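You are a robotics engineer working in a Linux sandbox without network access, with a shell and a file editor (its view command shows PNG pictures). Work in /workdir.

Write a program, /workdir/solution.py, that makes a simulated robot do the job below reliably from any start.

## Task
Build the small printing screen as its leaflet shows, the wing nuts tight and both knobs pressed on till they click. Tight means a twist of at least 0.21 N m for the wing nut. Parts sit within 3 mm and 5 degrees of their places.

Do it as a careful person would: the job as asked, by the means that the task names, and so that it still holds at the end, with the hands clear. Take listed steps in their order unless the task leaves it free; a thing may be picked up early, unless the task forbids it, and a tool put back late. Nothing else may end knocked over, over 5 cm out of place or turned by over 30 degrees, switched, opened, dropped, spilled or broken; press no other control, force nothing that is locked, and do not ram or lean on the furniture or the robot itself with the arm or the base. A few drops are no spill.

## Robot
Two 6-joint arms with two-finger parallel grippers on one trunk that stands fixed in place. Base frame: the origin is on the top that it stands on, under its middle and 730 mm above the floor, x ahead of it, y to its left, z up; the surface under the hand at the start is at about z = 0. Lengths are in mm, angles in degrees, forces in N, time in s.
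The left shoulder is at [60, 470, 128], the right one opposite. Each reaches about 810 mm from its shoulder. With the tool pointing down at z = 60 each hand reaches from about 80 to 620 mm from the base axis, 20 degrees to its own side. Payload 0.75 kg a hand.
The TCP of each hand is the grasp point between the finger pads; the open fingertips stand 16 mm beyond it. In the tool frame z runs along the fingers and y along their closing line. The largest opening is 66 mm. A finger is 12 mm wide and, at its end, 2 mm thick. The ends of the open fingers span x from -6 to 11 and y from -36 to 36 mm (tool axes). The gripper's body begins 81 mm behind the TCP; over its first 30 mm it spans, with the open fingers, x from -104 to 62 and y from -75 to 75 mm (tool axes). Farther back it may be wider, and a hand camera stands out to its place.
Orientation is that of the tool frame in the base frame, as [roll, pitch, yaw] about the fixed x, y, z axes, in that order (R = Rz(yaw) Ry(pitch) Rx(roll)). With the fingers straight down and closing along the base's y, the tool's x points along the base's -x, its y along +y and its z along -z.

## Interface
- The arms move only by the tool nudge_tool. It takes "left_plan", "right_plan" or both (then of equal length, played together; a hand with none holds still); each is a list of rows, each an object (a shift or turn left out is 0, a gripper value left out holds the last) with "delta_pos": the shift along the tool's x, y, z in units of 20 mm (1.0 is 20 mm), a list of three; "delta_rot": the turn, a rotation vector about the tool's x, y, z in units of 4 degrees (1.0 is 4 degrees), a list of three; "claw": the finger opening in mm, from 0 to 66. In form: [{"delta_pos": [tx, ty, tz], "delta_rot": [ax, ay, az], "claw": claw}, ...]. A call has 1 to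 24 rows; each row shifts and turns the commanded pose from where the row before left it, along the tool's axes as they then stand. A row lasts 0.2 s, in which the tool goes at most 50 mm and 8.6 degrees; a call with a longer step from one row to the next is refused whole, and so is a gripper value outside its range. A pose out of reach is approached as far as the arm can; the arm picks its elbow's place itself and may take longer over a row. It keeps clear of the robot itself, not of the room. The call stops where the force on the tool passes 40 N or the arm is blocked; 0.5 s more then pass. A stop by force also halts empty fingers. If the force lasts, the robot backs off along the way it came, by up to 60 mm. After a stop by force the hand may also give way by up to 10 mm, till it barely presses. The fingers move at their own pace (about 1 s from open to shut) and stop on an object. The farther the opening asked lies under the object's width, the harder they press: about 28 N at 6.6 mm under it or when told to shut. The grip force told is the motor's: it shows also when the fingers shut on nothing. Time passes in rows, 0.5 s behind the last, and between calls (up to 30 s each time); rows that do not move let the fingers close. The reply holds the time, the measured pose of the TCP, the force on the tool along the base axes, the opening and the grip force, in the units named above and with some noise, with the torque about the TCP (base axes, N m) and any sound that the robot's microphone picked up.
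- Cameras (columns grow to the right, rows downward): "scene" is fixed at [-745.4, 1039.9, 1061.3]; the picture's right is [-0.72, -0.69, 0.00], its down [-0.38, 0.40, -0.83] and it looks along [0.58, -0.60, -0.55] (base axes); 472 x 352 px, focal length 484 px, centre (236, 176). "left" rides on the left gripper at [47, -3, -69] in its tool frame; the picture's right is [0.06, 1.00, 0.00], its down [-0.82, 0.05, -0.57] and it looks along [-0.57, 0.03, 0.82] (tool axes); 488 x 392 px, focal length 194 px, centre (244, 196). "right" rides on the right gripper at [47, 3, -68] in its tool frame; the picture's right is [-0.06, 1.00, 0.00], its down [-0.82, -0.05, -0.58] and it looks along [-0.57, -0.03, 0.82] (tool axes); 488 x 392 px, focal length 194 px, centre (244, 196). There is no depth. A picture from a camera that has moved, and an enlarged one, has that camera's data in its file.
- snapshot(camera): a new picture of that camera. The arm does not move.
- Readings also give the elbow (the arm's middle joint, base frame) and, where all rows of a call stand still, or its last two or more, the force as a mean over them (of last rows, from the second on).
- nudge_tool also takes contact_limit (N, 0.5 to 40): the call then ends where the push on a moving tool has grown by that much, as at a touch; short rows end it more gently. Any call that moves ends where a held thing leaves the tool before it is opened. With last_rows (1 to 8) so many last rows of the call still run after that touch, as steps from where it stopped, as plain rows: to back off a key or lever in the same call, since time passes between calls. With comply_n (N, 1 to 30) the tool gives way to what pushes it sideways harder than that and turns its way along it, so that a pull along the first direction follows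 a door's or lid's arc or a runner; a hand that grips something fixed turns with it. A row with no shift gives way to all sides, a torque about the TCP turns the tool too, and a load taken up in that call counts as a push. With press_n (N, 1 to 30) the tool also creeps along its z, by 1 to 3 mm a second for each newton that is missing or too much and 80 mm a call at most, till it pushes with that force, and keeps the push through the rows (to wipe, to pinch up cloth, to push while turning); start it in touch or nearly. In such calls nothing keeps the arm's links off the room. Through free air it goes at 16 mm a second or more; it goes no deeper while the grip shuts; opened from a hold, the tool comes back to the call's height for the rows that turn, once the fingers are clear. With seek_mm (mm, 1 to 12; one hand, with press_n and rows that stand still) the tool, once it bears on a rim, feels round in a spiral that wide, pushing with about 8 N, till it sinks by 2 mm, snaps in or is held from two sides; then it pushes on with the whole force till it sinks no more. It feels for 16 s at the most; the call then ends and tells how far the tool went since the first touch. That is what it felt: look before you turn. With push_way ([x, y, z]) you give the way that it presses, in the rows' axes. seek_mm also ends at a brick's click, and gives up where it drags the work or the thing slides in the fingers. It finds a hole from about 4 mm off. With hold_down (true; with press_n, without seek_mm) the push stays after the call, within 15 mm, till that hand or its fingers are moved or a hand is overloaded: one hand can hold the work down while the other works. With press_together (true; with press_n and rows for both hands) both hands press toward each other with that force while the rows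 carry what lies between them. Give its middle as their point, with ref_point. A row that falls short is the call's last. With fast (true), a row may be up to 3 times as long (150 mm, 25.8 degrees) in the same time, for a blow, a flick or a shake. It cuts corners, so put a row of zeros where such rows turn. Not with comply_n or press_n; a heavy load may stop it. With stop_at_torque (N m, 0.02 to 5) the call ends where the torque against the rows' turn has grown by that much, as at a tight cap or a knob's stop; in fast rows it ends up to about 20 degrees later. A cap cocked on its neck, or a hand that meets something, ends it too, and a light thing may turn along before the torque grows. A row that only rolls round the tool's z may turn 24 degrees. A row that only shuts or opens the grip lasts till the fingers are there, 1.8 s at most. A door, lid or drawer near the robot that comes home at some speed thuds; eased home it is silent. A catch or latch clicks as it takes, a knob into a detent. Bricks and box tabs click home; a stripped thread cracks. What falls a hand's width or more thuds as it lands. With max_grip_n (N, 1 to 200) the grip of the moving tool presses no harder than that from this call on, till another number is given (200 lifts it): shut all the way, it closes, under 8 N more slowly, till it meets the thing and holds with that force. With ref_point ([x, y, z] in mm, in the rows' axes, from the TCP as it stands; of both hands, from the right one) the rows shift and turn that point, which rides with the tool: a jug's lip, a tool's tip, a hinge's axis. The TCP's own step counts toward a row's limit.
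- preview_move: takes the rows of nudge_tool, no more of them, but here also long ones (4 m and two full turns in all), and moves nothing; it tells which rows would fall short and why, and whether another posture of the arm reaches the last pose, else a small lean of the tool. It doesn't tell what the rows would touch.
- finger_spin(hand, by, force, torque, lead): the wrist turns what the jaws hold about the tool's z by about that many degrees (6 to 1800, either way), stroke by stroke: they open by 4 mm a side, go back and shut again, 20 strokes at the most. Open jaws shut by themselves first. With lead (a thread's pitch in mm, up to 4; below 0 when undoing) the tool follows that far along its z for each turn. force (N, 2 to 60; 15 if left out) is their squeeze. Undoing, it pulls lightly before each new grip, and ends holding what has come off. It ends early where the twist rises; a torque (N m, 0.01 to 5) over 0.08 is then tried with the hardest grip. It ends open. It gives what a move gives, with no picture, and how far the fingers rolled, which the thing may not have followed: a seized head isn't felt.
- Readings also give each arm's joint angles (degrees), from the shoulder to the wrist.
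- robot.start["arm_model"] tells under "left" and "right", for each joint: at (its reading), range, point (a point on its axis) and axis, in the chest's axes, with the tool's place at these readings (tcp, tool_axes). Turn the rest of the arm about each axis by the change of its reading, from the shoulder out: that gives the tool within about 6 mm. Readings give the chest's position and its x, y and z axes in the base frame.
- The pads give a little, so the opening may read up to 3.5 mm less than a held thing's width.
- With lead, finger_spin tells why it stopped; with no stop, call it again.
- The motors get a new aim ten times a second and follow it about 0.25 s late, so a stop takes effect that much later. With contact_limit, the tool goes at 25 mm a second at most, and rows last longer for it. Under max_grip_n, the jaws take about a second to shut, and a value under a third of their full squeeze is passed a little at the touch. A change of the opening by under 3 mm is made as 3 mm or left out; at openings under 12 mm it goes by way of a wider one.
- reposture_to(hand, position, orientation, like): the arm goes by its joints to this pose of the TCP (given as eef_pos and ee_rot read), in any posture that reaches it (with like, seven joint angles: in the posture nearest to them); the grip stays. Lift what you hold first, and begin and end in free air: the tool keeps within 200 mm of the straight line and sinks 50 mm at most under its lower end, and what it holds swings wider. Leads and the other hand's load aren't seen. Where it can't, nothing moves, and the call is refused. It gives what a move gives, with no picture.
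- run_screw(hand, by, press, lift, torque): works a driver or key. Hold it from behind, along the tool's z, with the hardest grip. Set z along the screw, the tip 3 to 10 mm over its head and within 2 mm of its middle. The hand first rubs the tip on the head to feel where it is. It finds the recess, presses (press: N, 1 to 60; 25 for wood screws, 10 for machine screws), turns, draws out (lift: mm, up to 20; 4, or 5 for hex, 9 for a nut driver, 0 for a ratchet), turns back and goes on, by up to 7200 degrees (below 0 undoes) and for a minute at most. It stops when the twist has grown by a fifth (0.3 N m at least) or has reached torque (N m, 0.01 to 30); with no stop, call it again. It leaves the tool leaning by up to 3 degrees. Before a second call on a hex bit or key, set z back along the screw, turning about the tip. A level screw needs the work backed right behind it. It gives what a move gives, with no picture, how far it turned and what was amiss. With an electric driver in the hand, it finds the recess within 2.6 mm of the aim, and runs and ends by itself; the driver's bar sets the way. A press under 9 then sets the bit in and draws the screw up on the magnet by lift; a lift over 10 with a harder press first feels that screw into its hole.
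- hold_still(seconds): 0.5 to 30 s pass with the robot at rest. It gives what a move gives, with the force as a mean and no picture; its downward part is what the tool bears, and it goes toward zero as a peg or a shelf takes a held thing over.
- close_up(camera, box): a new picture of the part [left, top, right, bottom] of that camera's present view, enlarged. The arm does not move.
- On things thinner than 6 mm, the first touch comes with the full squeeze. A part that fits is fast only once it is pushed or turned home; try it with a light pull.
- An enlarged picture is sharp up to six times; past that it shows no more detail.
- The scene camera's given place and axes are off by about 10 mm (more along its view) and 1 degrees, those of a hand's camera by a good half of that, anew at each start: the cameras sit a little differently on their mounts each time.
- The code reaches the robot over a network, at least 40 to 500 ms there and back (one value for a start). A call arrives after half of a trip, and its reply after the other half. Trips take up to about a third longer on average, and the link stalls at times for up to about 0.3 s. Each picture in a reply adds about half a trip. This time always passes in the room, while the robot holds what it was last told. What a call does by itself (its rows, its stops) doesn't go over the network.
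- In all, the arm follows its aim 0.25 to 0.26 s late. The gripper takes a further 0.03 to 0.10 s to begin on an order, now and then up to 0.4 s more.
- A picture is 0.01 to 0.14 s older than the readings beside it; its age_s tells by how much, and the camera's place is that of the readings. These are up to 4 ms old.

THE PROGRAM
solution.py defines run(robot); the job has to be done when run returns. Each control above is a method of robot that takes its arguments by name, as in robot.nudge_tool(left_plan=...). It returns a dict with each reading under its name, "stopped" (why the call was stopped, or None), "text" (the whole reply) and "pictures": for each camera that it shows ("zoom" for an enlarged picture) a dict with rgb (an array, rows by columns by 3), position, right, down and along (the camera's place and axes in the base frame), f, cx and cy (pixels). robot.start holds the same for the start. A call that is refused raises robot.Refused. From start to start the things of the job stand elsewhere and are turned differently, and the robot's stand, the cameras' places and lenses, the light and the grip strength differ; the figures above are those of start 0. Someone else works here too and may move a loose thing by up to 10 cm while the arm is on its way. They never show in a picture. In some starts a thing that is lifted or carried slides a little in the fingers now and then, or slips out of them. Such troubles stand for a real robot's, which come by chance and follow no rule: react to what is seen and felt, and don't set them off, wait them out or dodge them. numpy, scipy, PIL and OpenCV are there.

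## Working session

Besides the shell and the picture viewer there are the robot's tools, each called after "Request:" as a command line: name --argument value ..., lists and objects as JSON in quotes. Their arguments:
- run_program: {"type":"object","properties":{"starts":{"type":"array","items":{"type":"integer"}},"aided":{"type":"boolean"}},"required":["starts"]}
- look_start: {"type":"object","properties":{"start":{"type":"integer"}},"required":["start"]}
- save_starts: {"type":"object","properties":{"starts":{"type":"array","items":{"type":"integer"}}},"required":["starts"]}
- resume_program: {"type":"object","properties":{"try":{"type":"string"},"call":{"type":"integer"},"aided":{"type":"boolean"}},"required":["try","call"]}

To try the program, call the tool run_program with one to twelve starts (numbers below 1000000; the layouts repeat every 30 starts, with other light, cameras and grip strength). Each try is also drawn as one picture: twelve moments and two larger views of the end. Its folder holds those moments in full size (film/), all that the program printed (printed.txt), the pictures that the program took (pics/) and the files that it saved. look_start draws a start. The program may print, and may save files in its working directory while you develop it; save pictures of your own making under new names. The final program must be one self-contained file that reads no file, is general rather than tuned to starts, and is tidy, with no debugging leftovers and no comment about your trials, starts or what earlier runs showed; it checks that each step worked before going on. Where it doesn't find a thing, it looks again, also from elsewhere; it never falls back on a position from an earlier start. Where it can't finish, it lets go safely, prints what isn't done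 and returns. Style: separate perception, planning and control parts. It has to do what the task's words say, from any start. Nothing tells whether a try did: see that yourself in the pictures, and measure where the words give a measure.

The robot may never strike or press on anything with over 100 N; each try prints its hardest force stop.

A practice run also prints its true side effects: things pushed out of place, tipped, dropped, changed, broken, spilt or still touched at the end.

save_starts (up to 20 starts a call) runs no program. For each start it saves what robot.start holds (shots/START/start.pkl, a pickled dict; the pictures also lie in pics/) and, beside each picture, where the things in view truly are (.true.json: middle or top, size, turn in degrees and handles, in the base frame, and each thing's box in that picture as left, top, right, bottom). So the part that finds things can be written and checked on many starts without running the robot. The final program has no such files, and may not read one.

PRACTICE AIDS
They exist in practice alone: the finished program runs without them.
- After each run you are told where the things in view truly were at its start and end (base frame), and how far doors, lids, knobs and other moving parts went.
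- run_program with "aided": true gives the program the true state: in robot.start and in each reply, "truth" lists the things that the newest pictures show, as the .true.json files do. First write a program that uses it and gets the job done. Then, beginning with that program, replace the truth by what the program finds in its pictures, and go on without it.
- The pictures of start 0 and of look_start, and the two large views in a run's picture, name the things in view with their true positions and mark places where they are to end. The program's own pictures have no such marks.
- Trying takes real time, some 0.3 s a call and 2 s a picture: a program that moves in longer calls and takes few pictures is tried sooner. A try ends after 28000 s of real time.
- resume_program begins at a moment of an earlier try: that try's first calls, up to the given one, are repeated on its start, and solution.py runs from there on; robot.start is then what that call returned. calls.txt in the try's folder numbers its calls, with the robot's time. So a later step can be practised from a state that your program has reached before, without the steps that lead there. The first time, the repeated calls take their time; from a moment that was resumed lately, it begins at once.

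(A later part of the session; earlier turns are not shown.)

Request:
run_program --starts '[4,7,10,25,8,2,3,5]'

```text
start 4: the program ran to its end; ended at 3148 s after 2428 calls; force stops 0; side effects: none; picture: runs/052_start4/film.png
truly, at the start (base frame, mm): stencil panel middle [413.0, 32.0, 15.0], turned 76.0 degrees; long frame bar middle [167.0, 2.0, 10.0], turned -115.0 degrees; short frame bar middle [436.0, -167.0, 16.0], turned -11.0 degrees; long frame bar middle [342.0, 279.0, 10.0], turned 6.0 degrees; short frame bar middle [400.0, -248.0, 16.0], turned 3.0 degrees; washer middle [332.0, 466.0, 18.0], turned -112.0 degrees; washer middle [309.0, 411.0, 18.0], turned -112.0 degrees; washer middle [397.0, 439.0, 18.0], turned -112.0 degrees; washer middle [374.0, 384.0, 18.0], turned -112.0 degrees; lifting knob middle [251.0, -259.0, 15.0], turned 47.0 degrees; lifting knob middle [460.0, -482.0, 15.0], turned -103.0 degrees; wing nut middle [254.0, -373.0, 7.0], turned -25.0 degrees; wing nut middle [402.0, -351.0, 7.0], turned 20.0 degrees; washer rest middle [353.0, 425.0, 9.0], turned -112.0 degrees; screen leaflet middle [684.0, 20.0, 133.0], turned -90.0 degrees; glue can nozzle middle [450.0, 568.0, 147.0], slid to -0.0 (shut 0.0, open 3.0)
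truly, at the end (base frame, mm): stencil panel middle [366.0, -8.0, 15.0], turned 81.0 degrees; long frame bar middle [451.0, -22.0, 12.0], turned 81.0 degrees; short frame bar middle [385.0, 107.0, 18.0], turned 171.0 degrees; long frame bar middle [281.0, 5.0, 12.0], turned -99.0 degrees; short frame bar middle [348.0, -123.0, 18.0], turned -9.0 degrees; washer middle [433.0, -137.0, 23.0], turned 175.0 degrees; washer middle [469.0, 93.0, 23.0], turned -169.0 degrees; lifting knob middle [267.0, -258.0, 15.0], turned 71.0 degrees; lifting knob middle [348.0, -123.0, 37.0], turned -47.0 degrees; wing nut middle [470.0, 93.0, 33.0], turned 69.0 degrees; wing nut middle [433.0, -137.0, 33.0], turned -23.0 degrees; glue can nozzle middle [450.0, 568.0, 147.0], slid to -0.0 (shut 0.0, open 3.0); washer rest middle [353.0, 425.0, 9.0], turned -112.0 degrees; can middle [450.0, 568.0, 68.0], turned -90.0 degrees; calico middle [298.0, 623.0, 1.0], its own corners [[215.0, 711.0, 1.0], [210.0, 544.0, 1.0], [376.0, 537.0, 1.0], [382.0, 704.0, 1.0]], 100% lying open; tray middle [460.0, 668.0, 10.0], turned -90.0 degrees
truly, parts that move: glue can nozzle slides from 0 (shut) to 3 (open) mm: -0 at the start, -0 to -0 on the way, -0 at the end
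Trying again: stopped in row 2 (right hand): the held thing left the tool; the commanded pose is now the measured one.
Trying again: a wing nut is not where it was.
Trying again: a pose is out of reach.
Trying again: a pose is out of reach.
Trying again: a pose is out of reach.
Trying again: a pose is out of reach.
Trying again: a pose is out of reach.
Not done: 1 of the knobs.

start 7: the program ran to its end; ended at 2315 s after 1791 calls; force stops 0; side effects: none; picture: runs/052_start7/film.png
truly, at the start (base frame, mm): stencil panel middle [298.0, 8.0, 15.0], turned 158.0 degrees; long frame bar middle [271.0, 230.0, 10.0], turned -7.0 degrees; short frame bar middle [414.0, -190.0, 16.0], turned -2.0 degrees; long frame bar middle [515.0, 111.0, 10.0], turned -77.0 degrees; short frame bar middle [385.0, -245.0, 16.0], turned -2.0 degrees; washer middle [487.0, 421.0, 18.0], turned -117.0 degrees; washer middle [460.0, 367.0, 18.0], turned -117.0 degrees; washer middle [550.0, 389.0, 18.0], turned -117.0 degrees; washer middle [522.0, 335.0, 18.0], turned -117.0 degrees; lifting knob middle [194.0, -240.0, 15.0], turned -158.0 degrees; lifting knob middle [311.0, -482.0, 15.0], turned 72.0 degrees; wing nut middle [255.0, -323.0, 7.0], turned -94.0 degrees; wing nut middle [210.0, -290.0, 7.0], turned -26.0 degrees; wing nut middle [316.0, -381.0, 7.0], turned 73.0 degrees; screen leaflet middle [670.0, 29.0, 133.0], turned -90.0 degrees; washer rest middle [505.0, 378.0, 9.0], turned -117.0 degrees
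truly, at the end (base frame, mm): stencil panel middle [285.0, -6.0, 15.0], turned 177.0 degrees; long frame bar middle [289.0, 80.0, 12.0], turned -3.0 degrees; short frame bar middle [169.0, 0.0, 18.0], turned 87.0 degrees; long frame bar middle [280.0, -92.0, 12.0], turned -3.0 degrees; short frame bar middle [400.0, -11.0, 18.0], turned 87.0 degrees; washer middle [396.0, -97.0, 23.0], turned -1.0 degrees; washer middle [406.0, 74.0, 23.0], turned -152.0 degrees; washer middle [165.0, -86.0, 23.0], turned -61.0 degrees; lifting knob middle [169.0, 0.0, 37.0], turned 171.0 degrees; lifting knob middle [400.0, -11.0, 37.0], turned -26.0 degrees; wing nut middle [174.0, 86.0, 33.0], turned 49.0 degrees; wing nut middle [405.0, 74.0, 33.0], turned -99.0 degrees; wing nut middle [397.0, -97.0, 33.0], turned -25.0 degrees; wing nut middle [165.0, -86.0, 33.0], turned 14.0 degrees; glue can nozzle middle [450.0, 568.0, 147.0], slid to -0.0 (shut 0.0, open 3.0); can middle [450.0, 568.0, 68.0], turned -90.0 degrees
truly, parts that move: glue can nozzle slides from 0 (shut) to 3 (open) mm: -0 at the start, -0 to -0 on the way, -0 at the end
Trying again: the fingers did not close on a wing nut.

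start 10: the program ran to its end; ended at 1917 s after 1517 calls; force stops 0; side effects: none; picture: runs/052_start10/film.png
truly, at the start (base frame, mm): stencil panel middle [313.0, -61.0, 15.0], turned -93.0 degrees; long frame bar middle [393.0, 128.0, 10.0], turned 4.0 degrees; short frame bar middle [483.0, -46.0, 16.0], turned 89.0 degrees; long frame bar middle [349.0, 211.0, 10.0], turned 8.0 degrees; short frame bar middle [429.0, -395.0, 16.0], turned -165.0 degrees; washer middle [292.0, 377.0, 18.0], turned -107.0 degrees; washer middle [275.0, 320.0, 18.0], turned -107.0 degrees; washer middle [359.0, 357.0, 18.0], turned -107.0 degrees; washer middle [342.0, 300.0, 18.0], turned -107.0 degrees; lifting knob middle [492.0, -498.0, 15.0], turned -34.0 degrees; lifting knob middle [309.0, -518.0, 15.0], turned 142.0 degrees; wing nut middle [163.0, -592.0, 7.0], turned 16.0 degrees; wing nut middle [152.0, -261.0, 7.0], turned -105.0 degrees; wing nut middle [384.0, -530.0, 7.0], turned 176.0 degrees; wing nut middle [465.0, -191.0, 7.0], turned -97.0 degrees; screen leaflet middle [647.0, -16.0, 133.0], turned -89.0 degrees
truly, at the end (base frame, mm): stencil panel middle [321.0, -54.0, 15.0], turned -96.0 degrees; long frame bar middle [407.0, -62.0, 12.0], turned 85.0 degrees; short frame bar middle [332.0, 62.0, 18.0], turned -6.0 degrees; long frame bar middle [235.0, -45.0, 12.0], turned -95.0 degrees; short frame bar middle [310.0, -169.0, 18.0], turned 174.0 degrees; washer middle [396.0, -177.0, 23.0], turned 164.0 degrees; washer middle [418.0, 54.0, 23.0], turned -142.0 degrees; washer middle [224.0, -161.0, 23.0], turned -22.0 degrees; lifting knob middle [492.0, -498.0, 15.0], turned -34.0 degrees; lifting knob middle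 [309.0, -518.0, 15.0], turned 142.0 degrees; wing nut middle [350.0, -288.0, 9.0], turned 179.0 degrees; wing nut middle [395.0, -178.0, 33.0], turned -156.0 degrees; wing nut middle [247.0, 70.0, 33.0], turned 10.0 degrees; wing nut middle [224.0, -161.0, 33.0], turned -21.0 degrees; glue can nozzle middle [450.0, 468.0, 147.0], slid to -0.0 (shut 0.0, open 3.0); can middle [450.0, 468.0, 68.0], turned -90.0 degrees
truly, parts that move: glue can nozzle slides from 0 (shut) to 3 (open) mm: -0 at the start, -0 to -0 on the way, -0 at the end
Trying again: the fingers did not close on a wing nut.
Trying again: a wing nut is not where it was.
Trying again: no wing nut is in sight and within reach.
Trying again: stopped in row 2 (right hand): the held thing left the tool; the commanded pose is now the measured one.
Trying again: a wing nut is not where it was.
Not done: 1 of the wing nuts.
Not done: 2 of the knobs.

start 25: the program ran to its end; ended at 2266 s after 1795 calls; force stops 0; side effects: none; picture: runs/052_start25/film.png
truly, at the start (base frame, mm): stencil panel middle [221.0, -228.0, 15.0], turned 170.0 degrees; long frame bar middle [402.0, -8.0, 10.0], turned -21.0 degrees; short frame bar middle [467.0, -262.0, 16.0], turned -112.0 degrees; long frame bar middle [380.0, 111.0, 10.0], turned -1.0 degrees; short frame bar middle [252.0, -666.0, 16.0], turned 165.0 degrees; washer middle [208.0, 260.0, 18.0], turned -95.0 degrees; washer middle [203.0, 200.0, 18.0], turned -95.0 degrees; washer middle [277.0, 254.0, 18.0], turned -95.0 degrees; washer middle [273.0, 195.0, 18.0], turned -95.0 degrees; lifting knob middle [400.0, -612.0, 15.0], turned 130.0 degrees; lifting knob middle [372.0, -448.0, 15.0], turned -42.0 degrees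; wing nut middle [322.0, -523.0, 7.0], turned -8.0 degrees; wing nut middle [190.0, -412.0, 7.0], turned -154.0 degrees; wing nut middle [270.0, -447.0, 7.0], turned 146.0 degrees; wing nut middle [484.0, -631.0, 7.0], turned -35.0 degrees; glue can nozzle middle [450.0, 368.0, 147.0], slid to -0.0 (shut 0.0, open 3.0)
truly, at the end (base frame, mm): stencil panel middle [323.0, 7.0, 15.0], turned 172.0 degrees; long frame bar middle [311.0, -79.0, 12.0], turned -8.0 degrees; short frame bar middle [438.0, -10.0, 18.0], turned -98.0 degrees; long frame bar middle [335.0, 93.0, 12.0], turned -8.0 degrees; short frame bar middle [209.0, 23.0, 18.0], turned -98.0 degrees; washer middle [426.0, -94.0, 23.0], turned 43.0 degrees; washer middle [449.0, 76.0, 23.0], turned -134.0 degrees; lifting knob middle [438.0, -10.0, 37.0], turned 8.0 degrees; lifting knob middle [209.0, 23.0, 37.0], turned 40.0 degrees; wing nut middle [220.0, 108.0, 33.0], turned 43.0 degrees; wing nut middle [450.0, 76.0, 33.0], turned -106.0 degrees; wing nut middle [426.0, -94.0, 33.0], turned -23.0 degrees; wing nut middle [196.0, -62.0, 33.0], turned -63.0 degrees; can middle [450.0, 368.0, 68.0], turned -90.0 degrees; calico middle [298.0, 423.0, 1.0], its own corners [[214.0, 511.0, 1.0], [209.0, 344.0, 1.0], [376.0, 337.0, 1.0], [382.0, 504.0, 1.0]], 100% lying open; tray middle [460.0, 468.0, 10.0], turned -90.0 degrees
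truly, parts that move: glue can nozzle slides from 0 (shut) to 3 (open) mm: -0 at the start, -0 to -0 on the way, -0 at the end
Trying again: a short bar is not where it was.
Trying again: no wing nut is in sight and within reach.
Trying again: stopped in row 1 (right hand): the held thing left the tool; the commanded pose is now the measured one.

start 8: the program ran to its end; ended at 2463 s after 1939 calls; force stops 0; side effects: none; picture: runs/052_start8/film.png
truly, at the start (base frame, mm): stencil panel middle [280.0, -25.0, 15.0], turned -3.0 degrees; long frame bar middle [403.0, 131.0, 10.0], turned -5.0 degrees; short frame bar middle [450.0, -245.0, 16.0], turned -16.0 degrees; long frame bar middle [373.0, 194.0, 10.0], turned -3.0 degrees; short frame bar middle [500.0, -83.0, 16.0], turned -89.0 degrees; washer middle [438.0, 341.0, 18.0], turned -102.0 degrees; washer middle [507.0, 327.0, 18.0], turned -102.0 degrees; washer middle [495.0, 268.0, 18.0], turned -102.0 degrees; lifting knob middle [239.0, -245.0, 15.0], turned 71.0 degrees; lifting knob middle [449.0, -551.0, 15.0], turned 52.0 degrees; wing nut middle [425.0, -416.0, 7.0], turned 51.0 degrees; wing nut middle [308.0, -275.0, 7.0], turned 36.0 degrees; wing nut middle [514.0, -457.0, 7.0], turned 177.0 degrees; wing nut middle [254.0, -427.0, 7.0], turned -21.0 degrees; washer rest middle [467.0, 304.0, 9.0], turned -102.0 degrees; screen leaflet middle [663.0, -121.0, 133.0], turned -89.0 degrees
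truly, at the end (base frame, mm): stencil panel middle [298.0, 12.0, 15.0], turned -5.0 degrees; long frame bar middle [305.0, 98.0, 12.0], turned -5.0 degrees; short frame bar middle [414.0, 3.0, 18.0], turned 85.0 degrees; long frame bar middle [292.0, -74.0, 12.0], turned 175.0 degrees; short frame bar middle [183.0, 21.0, 18.0], turned -94.0 degrees; washer middle [421.0, 88.0, 23.0], turned -140.0 degrees; washer middle [407.0, -83.0, 23.0], turned 10.0 degrees; lifting knob middle [414.0, 3.0, 37.0], turned -137.0 degrees; lifting knob middle [183.0, 21.0, 37.0], turned 117.0 degrees; wing nut middle [407.0, -83.0, 33.0], turned -17.0 degrees; wing nut middle [421.0, 88.0, 33.0], turned -105.0 degrees; can middle [450.0, 468.0, 68.0], turned -90.0 degrees; washer rest middle [467.0, 304.0, 9.0], turned -102.0 degrees; calico middle [298.0, 523.0, 1.0], its own corners [[215.0, 611.0, 1.0], [210.0, 444.0, 1.0], [376.0, 437.0, 1.0], [382.0, 604.0, 1.0]], 100% lying open; tray middle [460.0, 568.0, 10.0], turned -90.0 degrees; screen leaflet middle [663.0, -121.0, 133.0], turned -89.0 degrees
truly, parts that move: glue can nozzle slides from 0 (shut) to 3 (open) mm: -0 at the start, -0 to -0 on the way, -0 at the end
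Trying again: the hand fell short of a pose.
Trying again: a wing nut sits askew in the fingers.

start 2: the program ran to its end; ended at 1246 s after 952 calls; force stops 0; side effects: none; picture: runs/052_start2/film.png
truly, at the start (base frame, mm): stencil panel middle [264.0, 31.0, 15.0], turned -180.0 degrees; long frame bar middle [398.0, 215.0, 10.0], turned -5.0 degrees; short frame bar middle [340.0, -186.0, 16.0], turned 11.0 degrees; long frame bar middle [410.0, 284.0, 10.0], turned 2.0 degrees; short frame bar middle [212.0, -263.0, 16.0], turned 3.0 degrees; washer middle [332.0, 446.0, 18.0], turned -95.0 degrees; washer middle [327.0, 386.0, 18.0], turned -95.0 degrees; washer middle [402.0, 440.0, 18.0], turned -95.0 degrees; washer middle [396.0, 380.0, 18.0], turned -95.0 degrees; lifting knob middle [247.0, -379.0, 15.0], turned -110.0 degrees; lifting knob middle [352.0, -273.0, 15.0], turned -95.0 degrees; wing nut middle [444.0, -80.0, 7.0], turned 176.0 degrees; wing nut middle [578.0, -270.0, 7.0], turned 162.0 degrees; wing nut middle [418.0, -475.0, 7.0], turned -128.0 degrees; wing nut middle [310.0, -398.0, 7.0], turned -99.0 degrees; washer rest middle [364.0, 413.0, 9.0], turned -95.0 degrees
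truly, at the end (base frame, mm): stencil panel middle [290.0, 44.0, 15.0], turned -179.0 degrees; long frame bar middle [292.0, -43.0, 12.0], turned 1.0 degrees; short frame bar middle [407.0, 45.0, 18.0], turned 91.0 degrees; long frame bar middle [290.0, 129.0, 12.0], turned 1.0 degrees; short frame bar middle [174.0, 42.0, 18.0], turned -89.0 degrees; washer middle [405.0, 131.0, 23.0], turned -124.0 degrees; washer middle [173.0, 128.0, 25.0], turned -62.0 degrees; washer middle [185.0, 136.0, 23.0], turned -134.0 degrees; lifting knob middle [247.0, -379.0, 15.0], turned -110.0 degrees; lifting knob middle [352.0, -273.0, 15.0], turned -95.0 degrees; wing nut middle [444.0, -80.0, 7.0], turned 176.0 degrees; wing nut middle [578.0, -270.0, 7.0], turned 162.0 degrees; wing nut middle [418.0, -475.0, 7.0], turned -128.0 degrees; wing nut middle [310.0, -398.0, 7.0], turned -99.0 degrees; glue can nozzle middle [450.0, 568.0, 147.0], slid to -0.0 (shut 0.0, open 3.0); washer rest middle [364.0, 413.0, 9.0], turned -95.0 degrees
truly, parts that move: glue can nozzle slides from 0 (shut) to 3 (open) mm: -0 at the start, -0 to -0 on the way, -0 at the end
Trying again: a part slipped out of the fingers.
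Trying again: the fingers did not close on a washer.
Trying again: a part slipped out of the fingers.
Trying again: a move would fall short.
Trying again: no washer is in sight and within reach.
Not done: 1 of the washers.
Not done: 4 of the wing nuts.
Not done: 2 of the knobs.

start 3: the program ran to its end; ended at 1980 s after 1570 calls; force stops 0; side effects: none; picture: runs/052_start3/film.png
truly, at the start (base frame, mm): stencil panel middle [267.0, 51.0, 15.0], turned 6.0 degrees; long frame bar middle [390.0, 232.0, 10.0], turned -3.0 degrees; short frame bar middle [469.0, 38.0, 16.0], turned -85.0 degrees; long frame bar middle [378.0, 302.0, 10.0], turned 171.0 degrees; short frame bar middle [361.0, -487.0, 16.0], turned 151.0 degrees; washer middle [394.0, 457.0, 18.0], turned -85.0 degrees; washer middle [398.0, 398.0, 18.0], turned -85.0 degrees; washer middle [463.0, 463.0, 18.0], turned -85.0 degrees; washer middle [468.0, 403.0, 18.0], turned -85.0 degrees; lifting knob middle [266.0, -354.0, 15.0], turned -50.0 degrees; lifting knob middle [204.0, -122.0, 15.0], turned 140.0 degrees; wing nut middle [339.0, -205.0, 7.0], turned -34.0 degrees; wing nut middle [206.0, -298.0, 7.0], turned 162.0 degrees; wing nut middle [462.0, -241.0, 7.0], turned 111.0 degrees; wing nut middle [327.0, -277.0, 7.0], turned 152.0 degrees; washer rest middle [431.0, 430.0, 9.0], turned -85.0 degrees
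truly, at the end (base frame, mm): stencil panel middle [287.0, 14.0, 15.0], turned 1.0 degrees; long frame bar middle [288.0, -72.0, 12.0], turned 1.0 degrees; short frame bar middle [404.0, 15.0, 18.0], turned 90.0 degrees; long frame bar middle [287.0, 100.0, 12.0], turned -179.0 degrees; short frame bar middle [171.0, 12.0, 18.0], turned -89.0 degrees; washer middle [404.0, -71.0, 23.0], turned 7.0 degrees; washer middle [402.0, 101.0, 23.0], turned -180.0 degrees; lifting knob middle [171.0, 12.0, 37.0], turned -21.0 degrees; lifting knob middle [404.0, 15.0, 37.0], turned -53.0 degrees; wing nut middle [172.0, -73.0, 33.0], turned 18.0 degrees; wing nut middle [170.0, 99.0, 33.0], turned 52.0 degrees; wing nut middle [404.0, -71.0, 33.0], turned -13.0 degrees; wing nut middle [402.0, 101.0, 33.0], turned 74.0 degrees; washer rest middle [431.0, 430.0, 9.0], turned -85.0 degrees; can middle [450.0, 568.0, 68.0], turned -90.0 degrees; calico middle [298.0, 623.0, 1.0], its own corners [[215.0, 711.0, 1.0], [210.0, 544.0, 1.0], [376.0, 537.0, 1.0], [382.0, 704.0, 1.0]], 100% lying open
truly, parts that move: glue can nozzle slides from 0 (shut) to 3 (open) mm: -0 at the start, -0 to -0 on the way, -0 at the end
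Trying again: a wing nut is not where it was.
Trying again: the panel is not where it was.

start 5: the program ran to its end; ended at 2661 s after 1926 calls; force stops 0; side effects: none; picture: runs/052_start5/film.png
truly, at the start (base frame, mm): stencil panel middle [246.0, 80.0, 15.0], turned 179.0 degrees; long frame bar middle [372.0, 258.0, 10.0], turned 6.0 degrees; short frame bar middle [316.0, -112.0, 16.0], turned 179.0 degrees; long frame bar middle [469.0, 41.0, 10.0], turned -91.0 degrees; short frame bar middle [423.0, -212.0, 16.0], turned 159.0 degrees; washer middle [231.0, 442.0, 18.0], turned -92.0 degrees; washer middle [229.0, 382.0, 18.0], turned -92.0 degrees; washer middle [301.0, 439.0, 18.0], turned -92.0 degrees; washer middle [299.0, 379.0, 18.0], turned -92.0 degrees; lifting knob middle [362.0, -407.0, 15.0], turned 61.0 degrees; lifting knob middle [578.0, -390.0, 15.0], turned 39.0 degrees; wing nut middle [344.0, -317.0, 7.0], turned -7.0 degrees; wing nut middle [247.0, -267.0, 7.0], turned -127.0 degrees; wing nut middle [559.0, -245.0, 7.0], turned 127.0 degrees; screen leaflet middle [650.0, 45.0, 133.0], turned -93.0 degrees; washer rest middle [265.0, 410.0, 9.0], turned -92.0 degrees
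truly, at the end (base frame, mm): stencil panel middle [288.0, -3.0, 15.0], turned 174.0 degrees; long frame bar middle [298.0, 83.0, 12.0], turned -6.0 degrees; short frame bar middle [403.0, -15.0, 18.0], turned 84.0 degrees; long frame bar middle [279.0, -88.0, 12.0], turned 174.0 degrees; short frame bar middle [173.0, 10.0, 18.0], turned -96.0 degrees; washer middle [394.0, -101.0, 23.0], turned -9.0 degrees; washer middle [413.0, 70.0, 23.0], turned 132.0 degrees; lifting knob middle [173.0, 10.0, 37.0], turned 113.0 degrees; lifting knob middle [403.0, -15.0, 37.0], turned -144.0 degrees; wing nut middle [163.0, -75.0, 33.0], turned 9.0 degrees; wing nut middle [394.0, -101.0, 33.0], turned 160.0 degrees; wing nut middle [182.0, 96.0, 33.0], turned 41.0 degrees; wing nut middle [413.0, 70.0, 33.0], turned 73.0 degrees; glue can nozzle middle [450.0, 568.0, 147.0], slid to -0.0 (shut 0.0, open 3.0); washer rest middle [265.0, 410.0, 9.0], turned -92.0 degrees; can middle [450.0, 568.0, 68.0], turned -90.0 degrees
truly, parts that move: glue can nozzle slides from 0 (shut) to 3 (open) mm: -0 at the start, -0 to -0 on the way, -0 at the end
Trying again: a wing nut sits askew in the fingers.
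Trying again: a wing nut is not down on its washer.
```

```bash
cd /workdir; for s in 4 10 2; do dev/o.sh 052_start$s; done
```

```text
; 150 l long.; 196 r long.; 231 r short.; 267 r short; 299 l short.; 355 shift; 390 l washer.; 420 l washer.; 453 l washer.; 493 l washer.; 552 r wing; 579 r wing.; 748 r wing; 775 r wing....; 1008 r wing; 1035 r wing; 1062 r wing; 1094 l wing.; 1245 r wing; 1273 r wing; 1293 !! stopped in row 2 (right hand): the held thing left t; 1373 r wing; 1400 r wing; 1405 !! a wing nut is not where it was; 1488 l wing.; 1668 r knob.; 1702 r knob.; 1741 !! a pose is out of reach; 1847 r knob......; 1980 !! a pose is out of reach; 2088 r knob...; 2165 !! a pose is out of reach; 2268 r knob; 2278 !! a pose is out of reach; 2374 r knob.; 2407 !! a pose is out of reach
; 156 l long.; 191 l long.; 233 r short.; 268 r short.; 330 l washer.; 359 l washer.; 388 l washer.; 417 l washer; 449 r washer.; 496 r wing; 522 r wing.; 680 r wing; 707 r wing; 734 r wing.; 894 r wing; 921 r wing.; 1067 r wing; 1077 !! the fingers did not close on a wing nut; 1151 r wing; 1160 !! a wing nut is not where it was; 1295 !! no wing nut is in sight and within reach; 1382 r wing; 1408 r wing; 1428 !! stopped in row 2 (right hand): the held thing left t; 1504 r wing; 1511 !! a wing nut is not where it was
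; 151 l long.; 187 l long.; 231 r short..; 291 r short...; 363 shift; 400 l washer.; 426 l washer.; 457 !! a part slipped out of the fingers; 537 l washer; 547 !! the fingers did not close on a washer; 625 l washer.; 654 !! a part slipped out of the fingers; 739 l washer.; 809 l washer.; 858 !! a move would fall short; 946 !! no washer is in sight and within reach
```

```bash
cd /workdir && dev/n.sh 052_start4 1695 2430 170 | grep -v -E "settled|spots|strip|panel again" | cut -c1-150 | head -70
```

```text
1698 pushed 20 snap [-4.6, -5.1, 16.2]
1702 panel 0.74 140 [0.4 -0.7 0.7 -0.1 -0.1 0]
1702 check knob 0.94 167 [-0.3 0.4 -1 0.2 -0.1 -1.4]
1702 sits True [-0.3 0.4 -1 0.2 -0.1 -1.4]
1702 transfer right knob [246 -259.9 14.3] tilt 0.08 -> 0 [376.6 104.3 22.5] 0.18 cost 16.48 leans 148.0 147.98
1708 check knob 0.99 198 [0 -0.4 0.1 -0 0 -0.4]
1712 at grip [0.4 -0.2 -0 -0.1 -0.2 -0.2]
1713 gripped 26.4 30.0 [0.7 -0 0 0 -0.3 -0.2]
1721 panel 0.77 92 [-0.3 -0.1 -0.6 0.5 0 0.6]
1721 hold 0.94 253 [1.7 -0.1 0.4 -0.6 4.8 -0.9]
1721 pins 1 0.0 0 [0 0 0 0 0 0]
1734 offset [0 0 0] landed [0.9 0.7 -0]
1734 hold 0.85 171 [3.4 0.5 1.1 -1.1 8.3 -0.8]
1734 on pins [-0.6] 8.92
1741 panel 0.73 98 [-0.1 0.2 -0 0.2 0.1 -0.5]
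1741 hold 0.8 250 [0.8 -0.9 0.5 2.4 2.5 -0.6]
1741 pins 1 0.86 231 [0.7 -0.1 -0 -0 -0 0]
1741 SETBACK a pose is out of reach
1751 hold 0.82 177 [-0.2 0.3 -0.4 -0.8 -0.8 0.8]
1754 put 1 [0.5 -0.3 -1.6 -0.2 -0.1 -0] tilt 0.14
1834 survey [359.8 -8.7] 81.0 wall -582.0 knob[245 -260 17]
1843 fits knob 0.22 knob 0.29 washer 0.09 washer 0.20 wing nut 0.20 wing nut 0.21
1843 inspect left knob [378 105.9 37]
1847 transfer right knob [245.5 -260 16.8] tilt 0.15 -> 0 [378 105.9 22] 0.0 cost 17.49 leans 148.0 148.15
1850 check knob 0.99 157 [6.3 -0.4 -2.6 0.1 0.1 2]
1854 at grip [-0.6 -0.5 0.1 0.2 -0 0.1]
1855 gripped 26.2 30.0 [-0.6 -0.5 0.2 0.2 -0.1 0.1]
1863 panel 0.74 90 [-0.7 -1.9 -0.5 0.5 -0.1 0.8]
1863 hold 0.87 241 [4.9 -0.3 1.2 -1.3 11.3 1.3]
1863 pins 1 0.0 0 [0 0 0 0 0 0]
1872 offset [0 0 0] landed [-0.2 0.4 -0]
1872 hold 0.87 163 [0.3 0.4 0.2 -1.6 1 1.1]
1872 on pins [-0] 1.45
1879 panel 0.69 92 [-0.1 0.9 -0.4 0.3 -0.1 -0.5]
1879 hold 0.86 249 [-0.2 -1.4 -0.3 2 -0.9 4.5]
1879 pins 1 0.86 190 [0.8 -0.1 -0 0 0 -0]
1896 offset [0.3 -0.3 0] landed [0.3 -0.7 0]
1896 hold 0.9 173 [0.3 1.2 0.2 -2.4 0.8 -1.8]
1896 on pins [0.3] 3.03
1903 panel 0.72 87 [0.4 -0.2 -0.4 0.5 0.3 0.1]
1903 hold 0.87 247 [0.2 -1 0.2 1.5 0.7 2.9]
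1903 pins 1 0.86 201 [0.5 0.1 -0 0 0 -0]
1918 offset [-1.1 0.1 0] landed [-0.1 1.1 0]
1918 hold 0.86 177 [-0.1 1.1 -0.3 -1.6 -0.7 -3.1]
1918 on pins [0.2] 2.11
1925 panel 0.7 93 [-0.4 0.7 -0.3 0.4 -0.1 0.1]
1925 hold 0.87 248 [0.1 -1.1 0.2 1.7 0.4 2.6]
1925 pins 1 0.84 184 [1 -0.1 -0 -0 -0 0]
1935 offset [1.6 0.3 0] landed [2.8 0.1 0]
1935 hold 0.91 168 [-0.2 1.3 -0.1 -2.2 -0.8 -2.9]
1935 on pins [-0.2] 2.67
1942 panel 0.69 90 [0.4 -0.1 -0.6 0.5 0.1 0.1]
1942 hold 0.86 247 [0.5 -1.3 0.4 2.4 1.7 2.3]
1942 pins 1 0.88 201 [0.8 0.1 -0 0 0 -0]
1951 offset [-1.3 -0.9 -0] landed [-0.8 -1.1 -0]
1951 hold 0.87 177 [-0.3 1 -0.5 -1.8 -1.5 -2]
1951 on pins [0.3] 2.09
1958 panel 0.72 95 [-0.3 0.4 -0 0.2 -0.1 -0.2]
1958 hold 0.87 247 [-0.5 -1.6 -0.4 2.1 -1.8 5.2]
1958 pins 1 0.85 230 [1 -0.1 -0 -0 -0 0]
1977 offset [0.6 1.8 0] landed [0.8 1.9 0]
1977 hold 0.91 172 [0.2 1.6 0.3 -3.1 0.9 -2.5]
1977 on pins [0.1] 3.86
1980 panel 0.79 72 [0.2 -0.2 -0.2 0.6 0 0.4]
1980 hold 0.87 226 [1.9 0.5 1.4 -1.8 6.7 0.5]
1980 pins 1 0.0 0 [0 0 0 0 0 0]
1980 SETBACK a pose is out of reach
1991 hold 0.86 163 [-1.1 0.2 -0.9 -1.3 -3.6 2.6]
1994 put 1 [-0.2 -1.3 -1.7 -0.2 0.4 0.3] tilt 0.39
2072 survey [360.2 -8.1] 81.03 wall -582.0 knob[262 -264 15]
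```

```bash
cd /workdir && cat dev/ks.py; python3 dev/ks.py 052_start4 1860 1900 '' 2>&1 | tail -3
```

```text
import sys,glob,cv2,numpy as np
run=sys.argv[1]; lo=int(sys.argv[2]) if len(sys.argv)>2 else 0; hi=int(sys.argv[3]) if len(sys.argv)>3 else 99999
pat=sys.argv[4] if len(sys.argv)>4 else ''
fs=[f for f in sorted(glob.glob(f'/workdir/runs/{run}*/k_*{pat}*.jpg')) if lo<=int(f.split('/k_')[1][:4])<=hi]
ims=[cv2.resize(cv2.imread(f),(488,392)) for f in fs][:20]; cols=min(len(ims),3 if len(ims)<=6 else 4 if len(ims)<=12 else 5)
S=np.zeros((392*((len(ims)+cols-1)//cols),488*cols,3),np.uint8)
for k,i in enumerate(ims): S[k//cols*392:k//cols*392+392,k%cols*488:k%cols*488+488]=i
s=min(1,1400/S.shape[1]); cv2.imwrite('/workdir/pics/m.png',cv2.resize(S,None,fx=s,fy=s,interpolation=cv2.INTER_AREA)); print(len(fs))
10
```

View /workdir/pics/m.png

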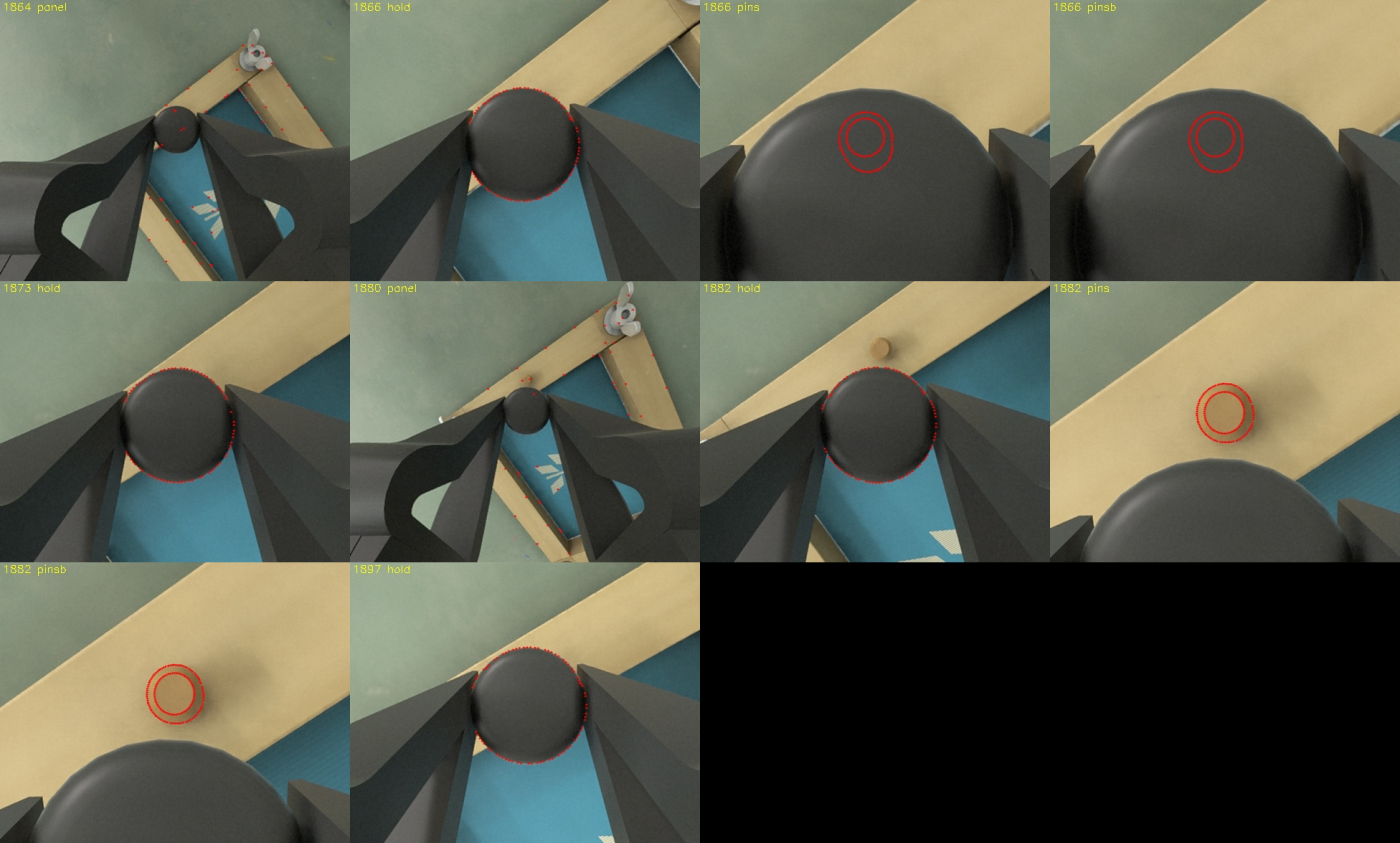

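```bash
cd /workdir && cat src/e_detect.py; sed -n 75,157p src/c_edges.py
```

```text
# ======================================================================================
# Perception: finding the parts
# ======================================================================================

STENCIL = Model([Line(flat(rectangle(102, 72), PANEL_TOP))])


def mask_picture(picture, mask):
    """A picture that shows only this mask."""
    data = {"rgb": np.dstack([mask.astype(np.uint8) * 200] * 3), "f": picture.f,
            "cx": picture.centre[0], "cy": picture.centre[1]}
    return Picture(data, picture.camera, picture.blockers)


def stencil_mask(picture):
    """The largest blue patch, with its holes filled."""
    r, g, b = np.moveaxis(cv2.GaussianBlur(picture.rgb, (0, 0), 1).astype(float), 2, 0)
    blue = ((b - r) / (b + r + 10) > 0.23) & (b > 0.95 * g) & (b > 50)
    outlines, _ = cv2.findContours(blue.astype(np.uint8), cv2.RETR_EXTERNAL, cv2.CHAIN_APPROX_NONE)
    mask = np.zeros(blue.shape, np.uint8)
    if outlines:
        cv2.drawContours(mask, [max(outlines, key=cv2.contourArea)], -1, 1, -1)
    return mask


def pixels_of(mask):
    return np.argwhere(mask)[:, ::-1] + 0.5


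def footprint(picture, mask, z):
    """Middle, length, width and heading of the smallest rectangle round a mask laid at height z."""
    X = picture.on_plane(pixels_of(mask), z)[:, :2].astype(np.float32)
    middle, (a, b), angle = cv2.minAreaRect(X)
    return np.array(middle), max(a, b), min(a, b), angle + 90 * (b > a)


def find_panel(picture, guess=None, model=PANEL):
    """The panel's pose from its blue stencil and the print on it, or None.

    Bars on the panel hide the stencil's near edges, so then poses nearer to the camera are tried as well.
    """
    mask, bare = stencil_mask(picture), model is PANEL
    if mask.sum() < 400:
        return None
    middle, _, _, angle = footprint(picture, mask, PANEL_TOP)
    spread = (4, 4, 4, 30, 30, 20) if bare else (1, 1, 4, 30, 30, 2)
    starts = [flat_pose(*middle, angle), flat_pose(*middle, angle + 90)] + ([] if guess is None else [guess])
    rough = [fit_model([mask_picture(picture, mask)], STENCIL, T, spread, (40, 25, 12, 6, 3)) for T in starts]
    rough = max(rough, key=lambda fit: fit.quality * fit.count).pose
    toward = unit(picture.camera[:2, 3] - middle)
    starts = [rough] + [shift(*step * toward) @ levelled(rough, 0) for step in (() if bare else (6, 13))]
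    starts = [T @ pose(rot_z(turn)) for T in starts for turn in (0, 180)]
    best = best_fit([picture], model, starts, spread, (5, 3, 2, 1, 1) if bare else (9, 6, 4, 3, 2, 1, 1))
    return best if best.quality > (0.6 if bare else 0.5) and best.count > 100 else None


def stencil_place(pictures):
    """Roughly where the panel lies, from the picture that shows most of its stencil; None where none does."""
    patches = []
    for picture in pictures:
        mask = stencil_mask(picture)
        if mask.sum() > 100:
            middle, length, width, _ = footprint(picture, mask, PANEL_TOP)
            patches += [(length * width, np.r_[middle, 0])] * bool(120 < length < 260 and middle[0] < 540)
    return max(patches, key=lambda patch: patch[0], default=[None])[-1]


def match_edges(picture, world, along, reach):
    """For each point: the nearest strong edge across its line, the line's normal, the edge's clarity."""
    uv = picture.project(world)
    tangent = unit(picture.project(world + 0.05 * along) - uv)
    normal = np.c_[tangent[:, 1], -tangent[:, 0]]
    offsets = np.arange(-np.ceil(reach) - 2, np.ceil(reach) + 2.1, 0.5)
    line = uv[:, None] + normal[:, None] * offsets[None, :, None]
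    profile = sum(picture.colours(line + tangent[:, None] * s) for s in (-1.5, 0, 1.5)) / 3
    slope = np.linalg.norm(profile[:, 4:] - profile[:, :-4], axis=2)
    left, middle, right = slope[:, :-2], slope[:, 1:-1], slope[:, 2:]
    offsets, strength = offsets[3:-3], contrast(profile[:, 5:-1], profile[:, 1:-5])
    merit = np.sqrt(strength) * np.exp(-0.7 * (offsets / reach) ** 2) * ((middle >= left) & (middle > right))
    rows, k = np.arange(len(uv)), merit.argmax(1)
    a, b, c = left[rows, k], middle[rows, k], right[rows, k]
    offset = offsets[k] + 0.25 * np.clip((c - a) / np.maximum(2 * b - a - c, 1e-9), -1, 1)
    clarity = np.clip(strength[rows, k] / picture.faint - 1, 0, 1) * (merit[rows, k] > 0)
    return uv + normal * offset[:, None], normal, clarity


class Fit:
    """A fitted pose, the share of its edges that were found, and how well the edges fix it."""

    def __init__(self, T, quality=0.0, count=0, information=None):
        self.pose, self.quality, self.count, self.information = T, quality, count, information


def fit_model(pictures, model, start, spread, search, prior=None, blockers=()):
    """Moves the model from `start` till its edges lie on those of the pictures.

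    The spread says how far the pose may lie from the prior: turns about and shifts along the
    base axes at the model's origin. The search lists how far (mm) to look for edges in each round.
    """
    prior = start if prior is None else prior
    stiffness = 1 / np.array(spread, float) ** 2
    fit = Fit(start)
    for distance in search:
        T, matches = fit.pose, []
        for picture in pictures:
            X, along, weight = edge_samples(picture, model, T, blockers)
            if len(X) > 5:
                depth = np.median(apply(inverse(picture.camera) @ T, X)[:, 2])
                scale = picture.f / depth
                reach = float(np.clip(distance * scale, 2.0, 60.0))
                found = match_edges(picture, apply(T, X), along @ T[:3, :3].T, reach)
                matches.append((picture, X, weight, reach, 0.25 + 0.08 * scale, *found))
        if not matches:
            return Fit(T)
        for _ in range(3):
            H, g, found, total = np.zeros((6, 6)), np.zeros(6), 0.0, 0.0
            for picture, X, weight, reach, noise, edge, normal, clarity in matches:
                world = apply(T, X)
                Y = apply(inverse(picture.camera), world)
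                miss = ((edge - picture.project(world)) * normal).sum(1)
                pull = np.c_[normal, -(normal * Y[:, :2]).sum(1) / Y[:, 2]] * (picture.f / Y[:, 2:])
                pull = pull @ picture.camera[:3, :3].T
                J = np.c_[np.radians(np.cross(world - T[:3, 3], pull)), pull]
                w = weight * clarity / (1 + (miss / max(reach / 3, noise)) ** 2) ** 2
                w *= min(1.0, 40 / weight.sum()) / max(noise, reach / 10) ** 2
                H += J.T @ (J * w[:, None])
                g += J.T @ (w * miss)
                found += (weight * clarity * np.exp(-(miss / (2.5 * noise)) ** 2)).sum()
                total += weight.sum()
            back = pose_error(prior, T)[[3, 4, 5, 0, 1, 2]]
            step = np.linalg.solve(H + np.diag(stiffness), g + stiffness * back)
            T = pose(rot_of(step[:3]) @ T[:3, :3], T[:3, 3] + step[3:])
        fit = Fit(T, found / total, sum(len(match[1]) for match in matches), H)
    return fit


def best_fit(pictures, model, starts, spread, search, blockers=()):
    """Tries all starts roughly and goes on with the few best."""
    def merit(fit):
        return fit.quality * min(1.0, fit.count / 60)
    rough = [(fit_model(pictures, model, T, spread, search[:-2], T, blockers), T) for T in starts]
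    rough = sorted(rough, key=lambda tried: -merit(tried[0]))[:3]
    return max((fit_model(pictures, model, fit.pose, spread, search[-3:], T, blockers) for fit, T in rough), key=merit)


def camera_pose(data):
    U, _, V = np.linalg.svd(np.c_[data["right"], data["down"], data["along"]])
    return pose(U @ V, data["position"])
```

```bash
cd /workdir && dev/n.sh 052_start2 400 950 190 | grep -v -E "settled|strip|panel again| panel " | cut -c1-170 | head -80
```

```text
400 fits washer 0.90 washer 0.89
400 inspect left washer [416 438 18.2] washer [-2.9 -2.2 -0.4] 0.65
400 transfer left washer [413.1 435.8 17.8] tilt 0.65 -> 0 [185.9 -45 22.1] 0.32 cost 6.61 leans 168.0 167.61
405 check washer 0.94 315 [-0 -0 0.2 0 -0.2 0.3]
409 at grip [-1.1 0.1 -0.5 -0.1 0.1 0.2]
410 gripped 20.9 26.1 [-0.9 -0.4 0.3 -0.3 -0.1 0.1]
416 hold 0.9 345 [-0.8 0 1.1 0.1 -2 0.2]
416 pins 1 0.99 153 [-0.1 0.3 0 0 0 -0]
422 offset [0 0 0] landed [-0.4 -2 -0]
422 hold 0.88 284 [1.1 -0.2 -1.6 -0.8 2.9 -0.4]
422 on pins [-5.1] 3.12
426 check washer 0.93 202 [0.2 0.3 -1.5 -0.2 0.1 0.3]
426 sits True [0.2 0.3 -1.5 -0.2 0.1 0.3]
426 transfer left washer [336.8 383.3 17.7] tilt 0.72 -> 3 [190.2 127.4 24.7] 0.53 cost 9.99 leans 180.0 178.82
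432 check washer 0.87 350 [-0.3 0.1 0.8 0.1 0.2 0.4]
436 at grip [0.9 0 2.4 -0.2 -0.9 -0]
437 gripped 20.9 26.2 [0.7 0.3 2.4 -0.2 -0.9 -0.1]
443 hold 0.91 405 [-0.1 -0.2 0 0.6 0.8 0.1]
443 pins 1 0.97 161 [-0.1 -0.2 0 0 -0 -0]
450 offset [0 0 0] landed [0.2 -1.1 0]
450 hold 0.95 311 [-0.2 -0.5 -3 16.6 -0.7 0.6]
450 on pins [0.7] 16.41
457 SETBACK a part slipped out of the fingers
531 spots 0.65[246 -386] 0.63[354 -278] 0.60[344 446] 0.57[410 378] 0.55[416 -482] 0.54[310 -402] 0.52[446 -86] 0.50[578 -280] 0.15[556 -528]
531 survey [302.4 42.1] 177.35 wall -584.0 knob[246 -386 15] knob[354 -278 15] washer[343 443 18] washer[406 376 18] wing nut[416 -482 9] wing nut[310 -402 9] wing nut[44
537 fits washer 0.44 washer 0.93
537 inspect left washer [190.5 133.4 23.2] washer [0.9 -1.8 6.2] 38.19
537 transfer left washer [191.3 131.6 29.5] tilt 38.19 -> None [390 270 0] 0.0 cost 4.48 leans 180.0 141.81
541 check washer 0.92 308 [0.4 -0.1 0.6 0.2 0.2 0.1]
546 at grip [0.7 0.3 2.4 -0.5 -0.3 -0.2]
547 gripped 7.2 25.8 [1 1.1 2.2 -0.2 -0.2 -0.1]
547 SETBACK the fingers did not close on a washer
620 view blocked a pose is out of reach
620 spots 0.65[244 -384] 0.62[354 -278] 0.59[344 444] 0.57[410 378] 0.55[416 -482] 0.52[310 -402] 0.52[446 -86] 0.48[576 -278] 0.15[558 -530] 0.08[212 -94] 0.08[218 108]
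620 survey [303.7 41.4] 177.78 wall -588.0 knob[244 -384 15] knob[354 -278 15] washer[343 443 18] washer[406 376 18] wing nut[416 -482 9] wing nut[310 -402 9] wing nut[44
625 transfer left washer [406.4 375.8 17.7] tilt 0.63 -> 3 [191.1 131.8 22] 0.0 cost 0.28 leans 180.0 179.37
629 check washer 0.87 350 [-0.3 0 0.8 0 0.2 0.1]
633 at grip [0.2 0.9 0.7 -0 -0.4 -0.3]
634 gripped 20.9 26.3 [0.7 1 2.1 0.1 -0.7 -0.3]
640 hold 0.92 403 [0.1 -0.2 -0.2 0 0.9 -0.3]
640 pins 1 0.97 165 [-0.6 -0.2 0 0 0 -0]
654 offset [0 0 0] landed [-0 -0.8 -0]
654 SETBACK a part slipped out of the fingers
730 spots 0.64[244 -386] 0.63[356 -278] 0.57[346 448] 0.56[416 -480] 0.52[310 -402] 0.50[446 -86] 0.46[576 -278] 0.33[206 124] 0.15[556 -528] 0.10[166 406]
730 survey [296 40] 179.88 wall -586.0 knob[244 -386 15] knob[356 -278 15] washer[343 443 18] wing nut[416 -480 9] wing nut[310 -402 9] wing nut[446 -86 9] wing nut[576 -
739 fits washer 0.32 washer 0.32 wing nut 0.28 wing nut 0.32 knob 0.33 knob 0.45
739 inspect left washer [180.1 126.3 23.2]
739 transfer left washer [343.2 442.8 17.7] tilt 0.73 -> 2 [412.1 125.8 22] 0.0 cost 25.28 leans 180.0 179.27
744 check washer 0.9 350 [-0.4 0.3 0.9 0 0.3 0.1]
748 at grip [-0.6 0 -0.2 -0 0.3 0.1]
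749 gripped 20.9 26.5 [-0.5 0.3 -0 0 0.3 0.1]
755 hold 0.85 385 [0.1 -0.2 -0 -0.3 0.8 0.5]
755 pins 1 0.51 155 [0.3 0.3 0 0 0 -0]
768 offset [0 0 0] landed [1.3 0.4 -0]
768 hold 0.71 283 [-1.2 0.1 1.2 0.4 6.4 0.2]
768 on pins [-7] 7.15
772 check washer 0.74 255 [0.5 -0.2 -1.7 0.4 1 0.7]
772 sits True [0.5 -0.2 -1.7 0.4 1 0.7]
781 fits knob 0.90 knob 0.60
781 inspect right knob [244 -386 15] knob [2.3 4.9 -1.4] 0.33
785 fits knob 0.84 knob 0.54
785 inspect right knob [356 -278 15] knob [-3.1 0.7 -2] 0.39
789 fits wing nut 0.22 wing nut 0.82
789 inspect right wing nut [416 -480 9] wing nut [-0.7 -0.4 -2.3] 89.14
793 fits wing nut 0.27 wing nut 0.81
793 inspect right wing nut [310 -402 9] wing nut [-1.7 -0.3 -1.5] 89.28
797 fits wing nut 0.22 wing nut 0.84
797 inspect right wing nut [446 -86 9] wing nut [2 0.8 -2.4] 89.37
801 fits wing nut 0.34 wing nut 0.94
801 inspect right wing nut [576 -278 9] wing nut [1.8 -0.6 -1.3] 90.32
809 fits wing nut 0.35 wing nut 0.38 washer 0.80 washer 0.74
809 inspect left wing nut [206 124 31.2] washer [-5 -0.4 -6.8] 0.35
809 transfer left washer [201 123.6 24.4] tilt 0.35 -> 3 [179.2 126.3 23.4] 0.38 cost 9.15 leans 180.0 179.69
813 check washer 0.79 312 [-0.5 0.2 0.1 0.1 0.1 -1.9]
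818 at grip [0.9 -0.1 0.5 -0.3 -0.1 0.2]
819 gripped 20.9 26.2 [1 -0.5 0.4 -0.4 0 0.2]
825 hold 0.94 379 [0.4 -0.2 0.2 0.3 0.6 -0.7]
825 pins 1 0.97 156 [-0.7 -0.1 0 0 0 -0]
839 offset [0 0 0] landed [1.8 0.3 0]
839 hold 0.66 282 [-1.5 0.2 1.7 -0.2 7.1 -0.1]
```

```bash
cd /workdir && dev/n.sh 052_start2 839 952 190 | grep -v -E "settled|strip|panel again" | cut -c1-170 | head -30; python3 dev/ks.py 052_start2 443 460 ''; cp pics/m.png pics/m1.png; python3 dev/ks.py 052_start2 530 860 'inspect'; grep -E "^(44[4-9]|45[0-7]) " runs/052_start2/replies.txt | cut -c1-210
```

```text
839 offset [0 0 0] landed [1.8 0.3 0]
839 hold 0.66 282 [-1.5 0.2 1.7 -0.2 7.1 -0.1]
839 on pins [-7] 7.94
844 panel 0.71 115 [-1.2 0.9 1.6 0.1 -0.1 -0.1]
844 check washer 0.62 256 [0.5 -0.2 0.5 0.3 -0.4 -0.1]
844 sits True [0.5 -0.2 0.5 0.3 -0.4 -0.1]
853 fits wing nut 0.20 wing nut 0.19 washer 0.09 washer 0.09 knob 0.07 knob 0.10
853 inspect right wing nut [556 -528 9]
858 SETBACK a move would fall short
930 spots 0.65[246 -386] 0.63[354 -278] 0.55[416 -482] 0.54[310 -402] 0.52[578 -280] 0.50[446 -86] 0.15[556 -528] 0.10[374 106] 0.09[208 106]
930 survey [294.8 41.3] 179.85 wall -584.0 knob[246 -381 14] knob[353 -277 13] wing nut[415 -480 7] wing nut[308 -402 8] wing nut[578 -279 8] wing nut[448 -85 7]
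934 fits wing nut 0.20 wing nut 0.18 washer 0.09 washer 0.09 knob 0.08 knob 0.10
934 inspect right wing nut [556 -528 9]
942 fits knob 0.15 knob 0.32 washer 0.08 washer 0.17 wing nut 0.22 wing nut 0.37
942 inspect left knob [374 106 17]
946 fits knob 0.26 knob 0.40 washer 0.18 washer 0.70 wing nut 0.18 wing nut 0.26
946 inspect left knob [208 106 17] washer [-2.3 6.3 -6.7] 78.34
946 SETBACK no washer is in sight and within reach
9
15
448 nudge l t=598.2 n=7  p=[191.9, 135.0, 55.4] F=[3.3, -6.4, -1.5] M=[0.18, 0.11, 0.0] gap=20.9 25.8 
449 nudge l t=599.9 n=5  p=[191.5, 137.1, 46.4] F=[0.3, -2.0, 3.3] M=[0.16, 0.12, 0.04] gap=20.9 26.4 
450 nudge l t=601.0 n=2  p=[191.7, 138.5, 39.4] F=[-0.8, 4.1, 7.1] M=[-0.1, -0.08, -0.02] gap=20.8 25.8 
452 nudge l t=603.0 n=3  p=[190.4, 139.9, 43.9] F=[0.1, -0.9, -6.9] M=[-0.17, 0.02, 0.02] gap=7.0 26.5 
453 nudge l t=605.0 n=6  p=[188.7, 141.2, 74.7] F=[1.0, -2.0, -6.4] M=[-0.19, 0.04, 0.0] gap=7.0 26.4 
455 nudge l t=607.0 n=5  p=[189.6, 141.6, 76.3] F=[-0.9, 6.7, -3.2] M=[-0.23, 0.18, -0.02] gap=7.9 25.9 
456 reposture_to REFUSED it found no way there; nothing moved
457 nudge l t=608.8 n=4  p=[188.7, 140.8, 61.7] F=[-1.8, 0.2, 1.2] M=[0.15, 0.18, 0.11] gap=7.9 25.6 
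```

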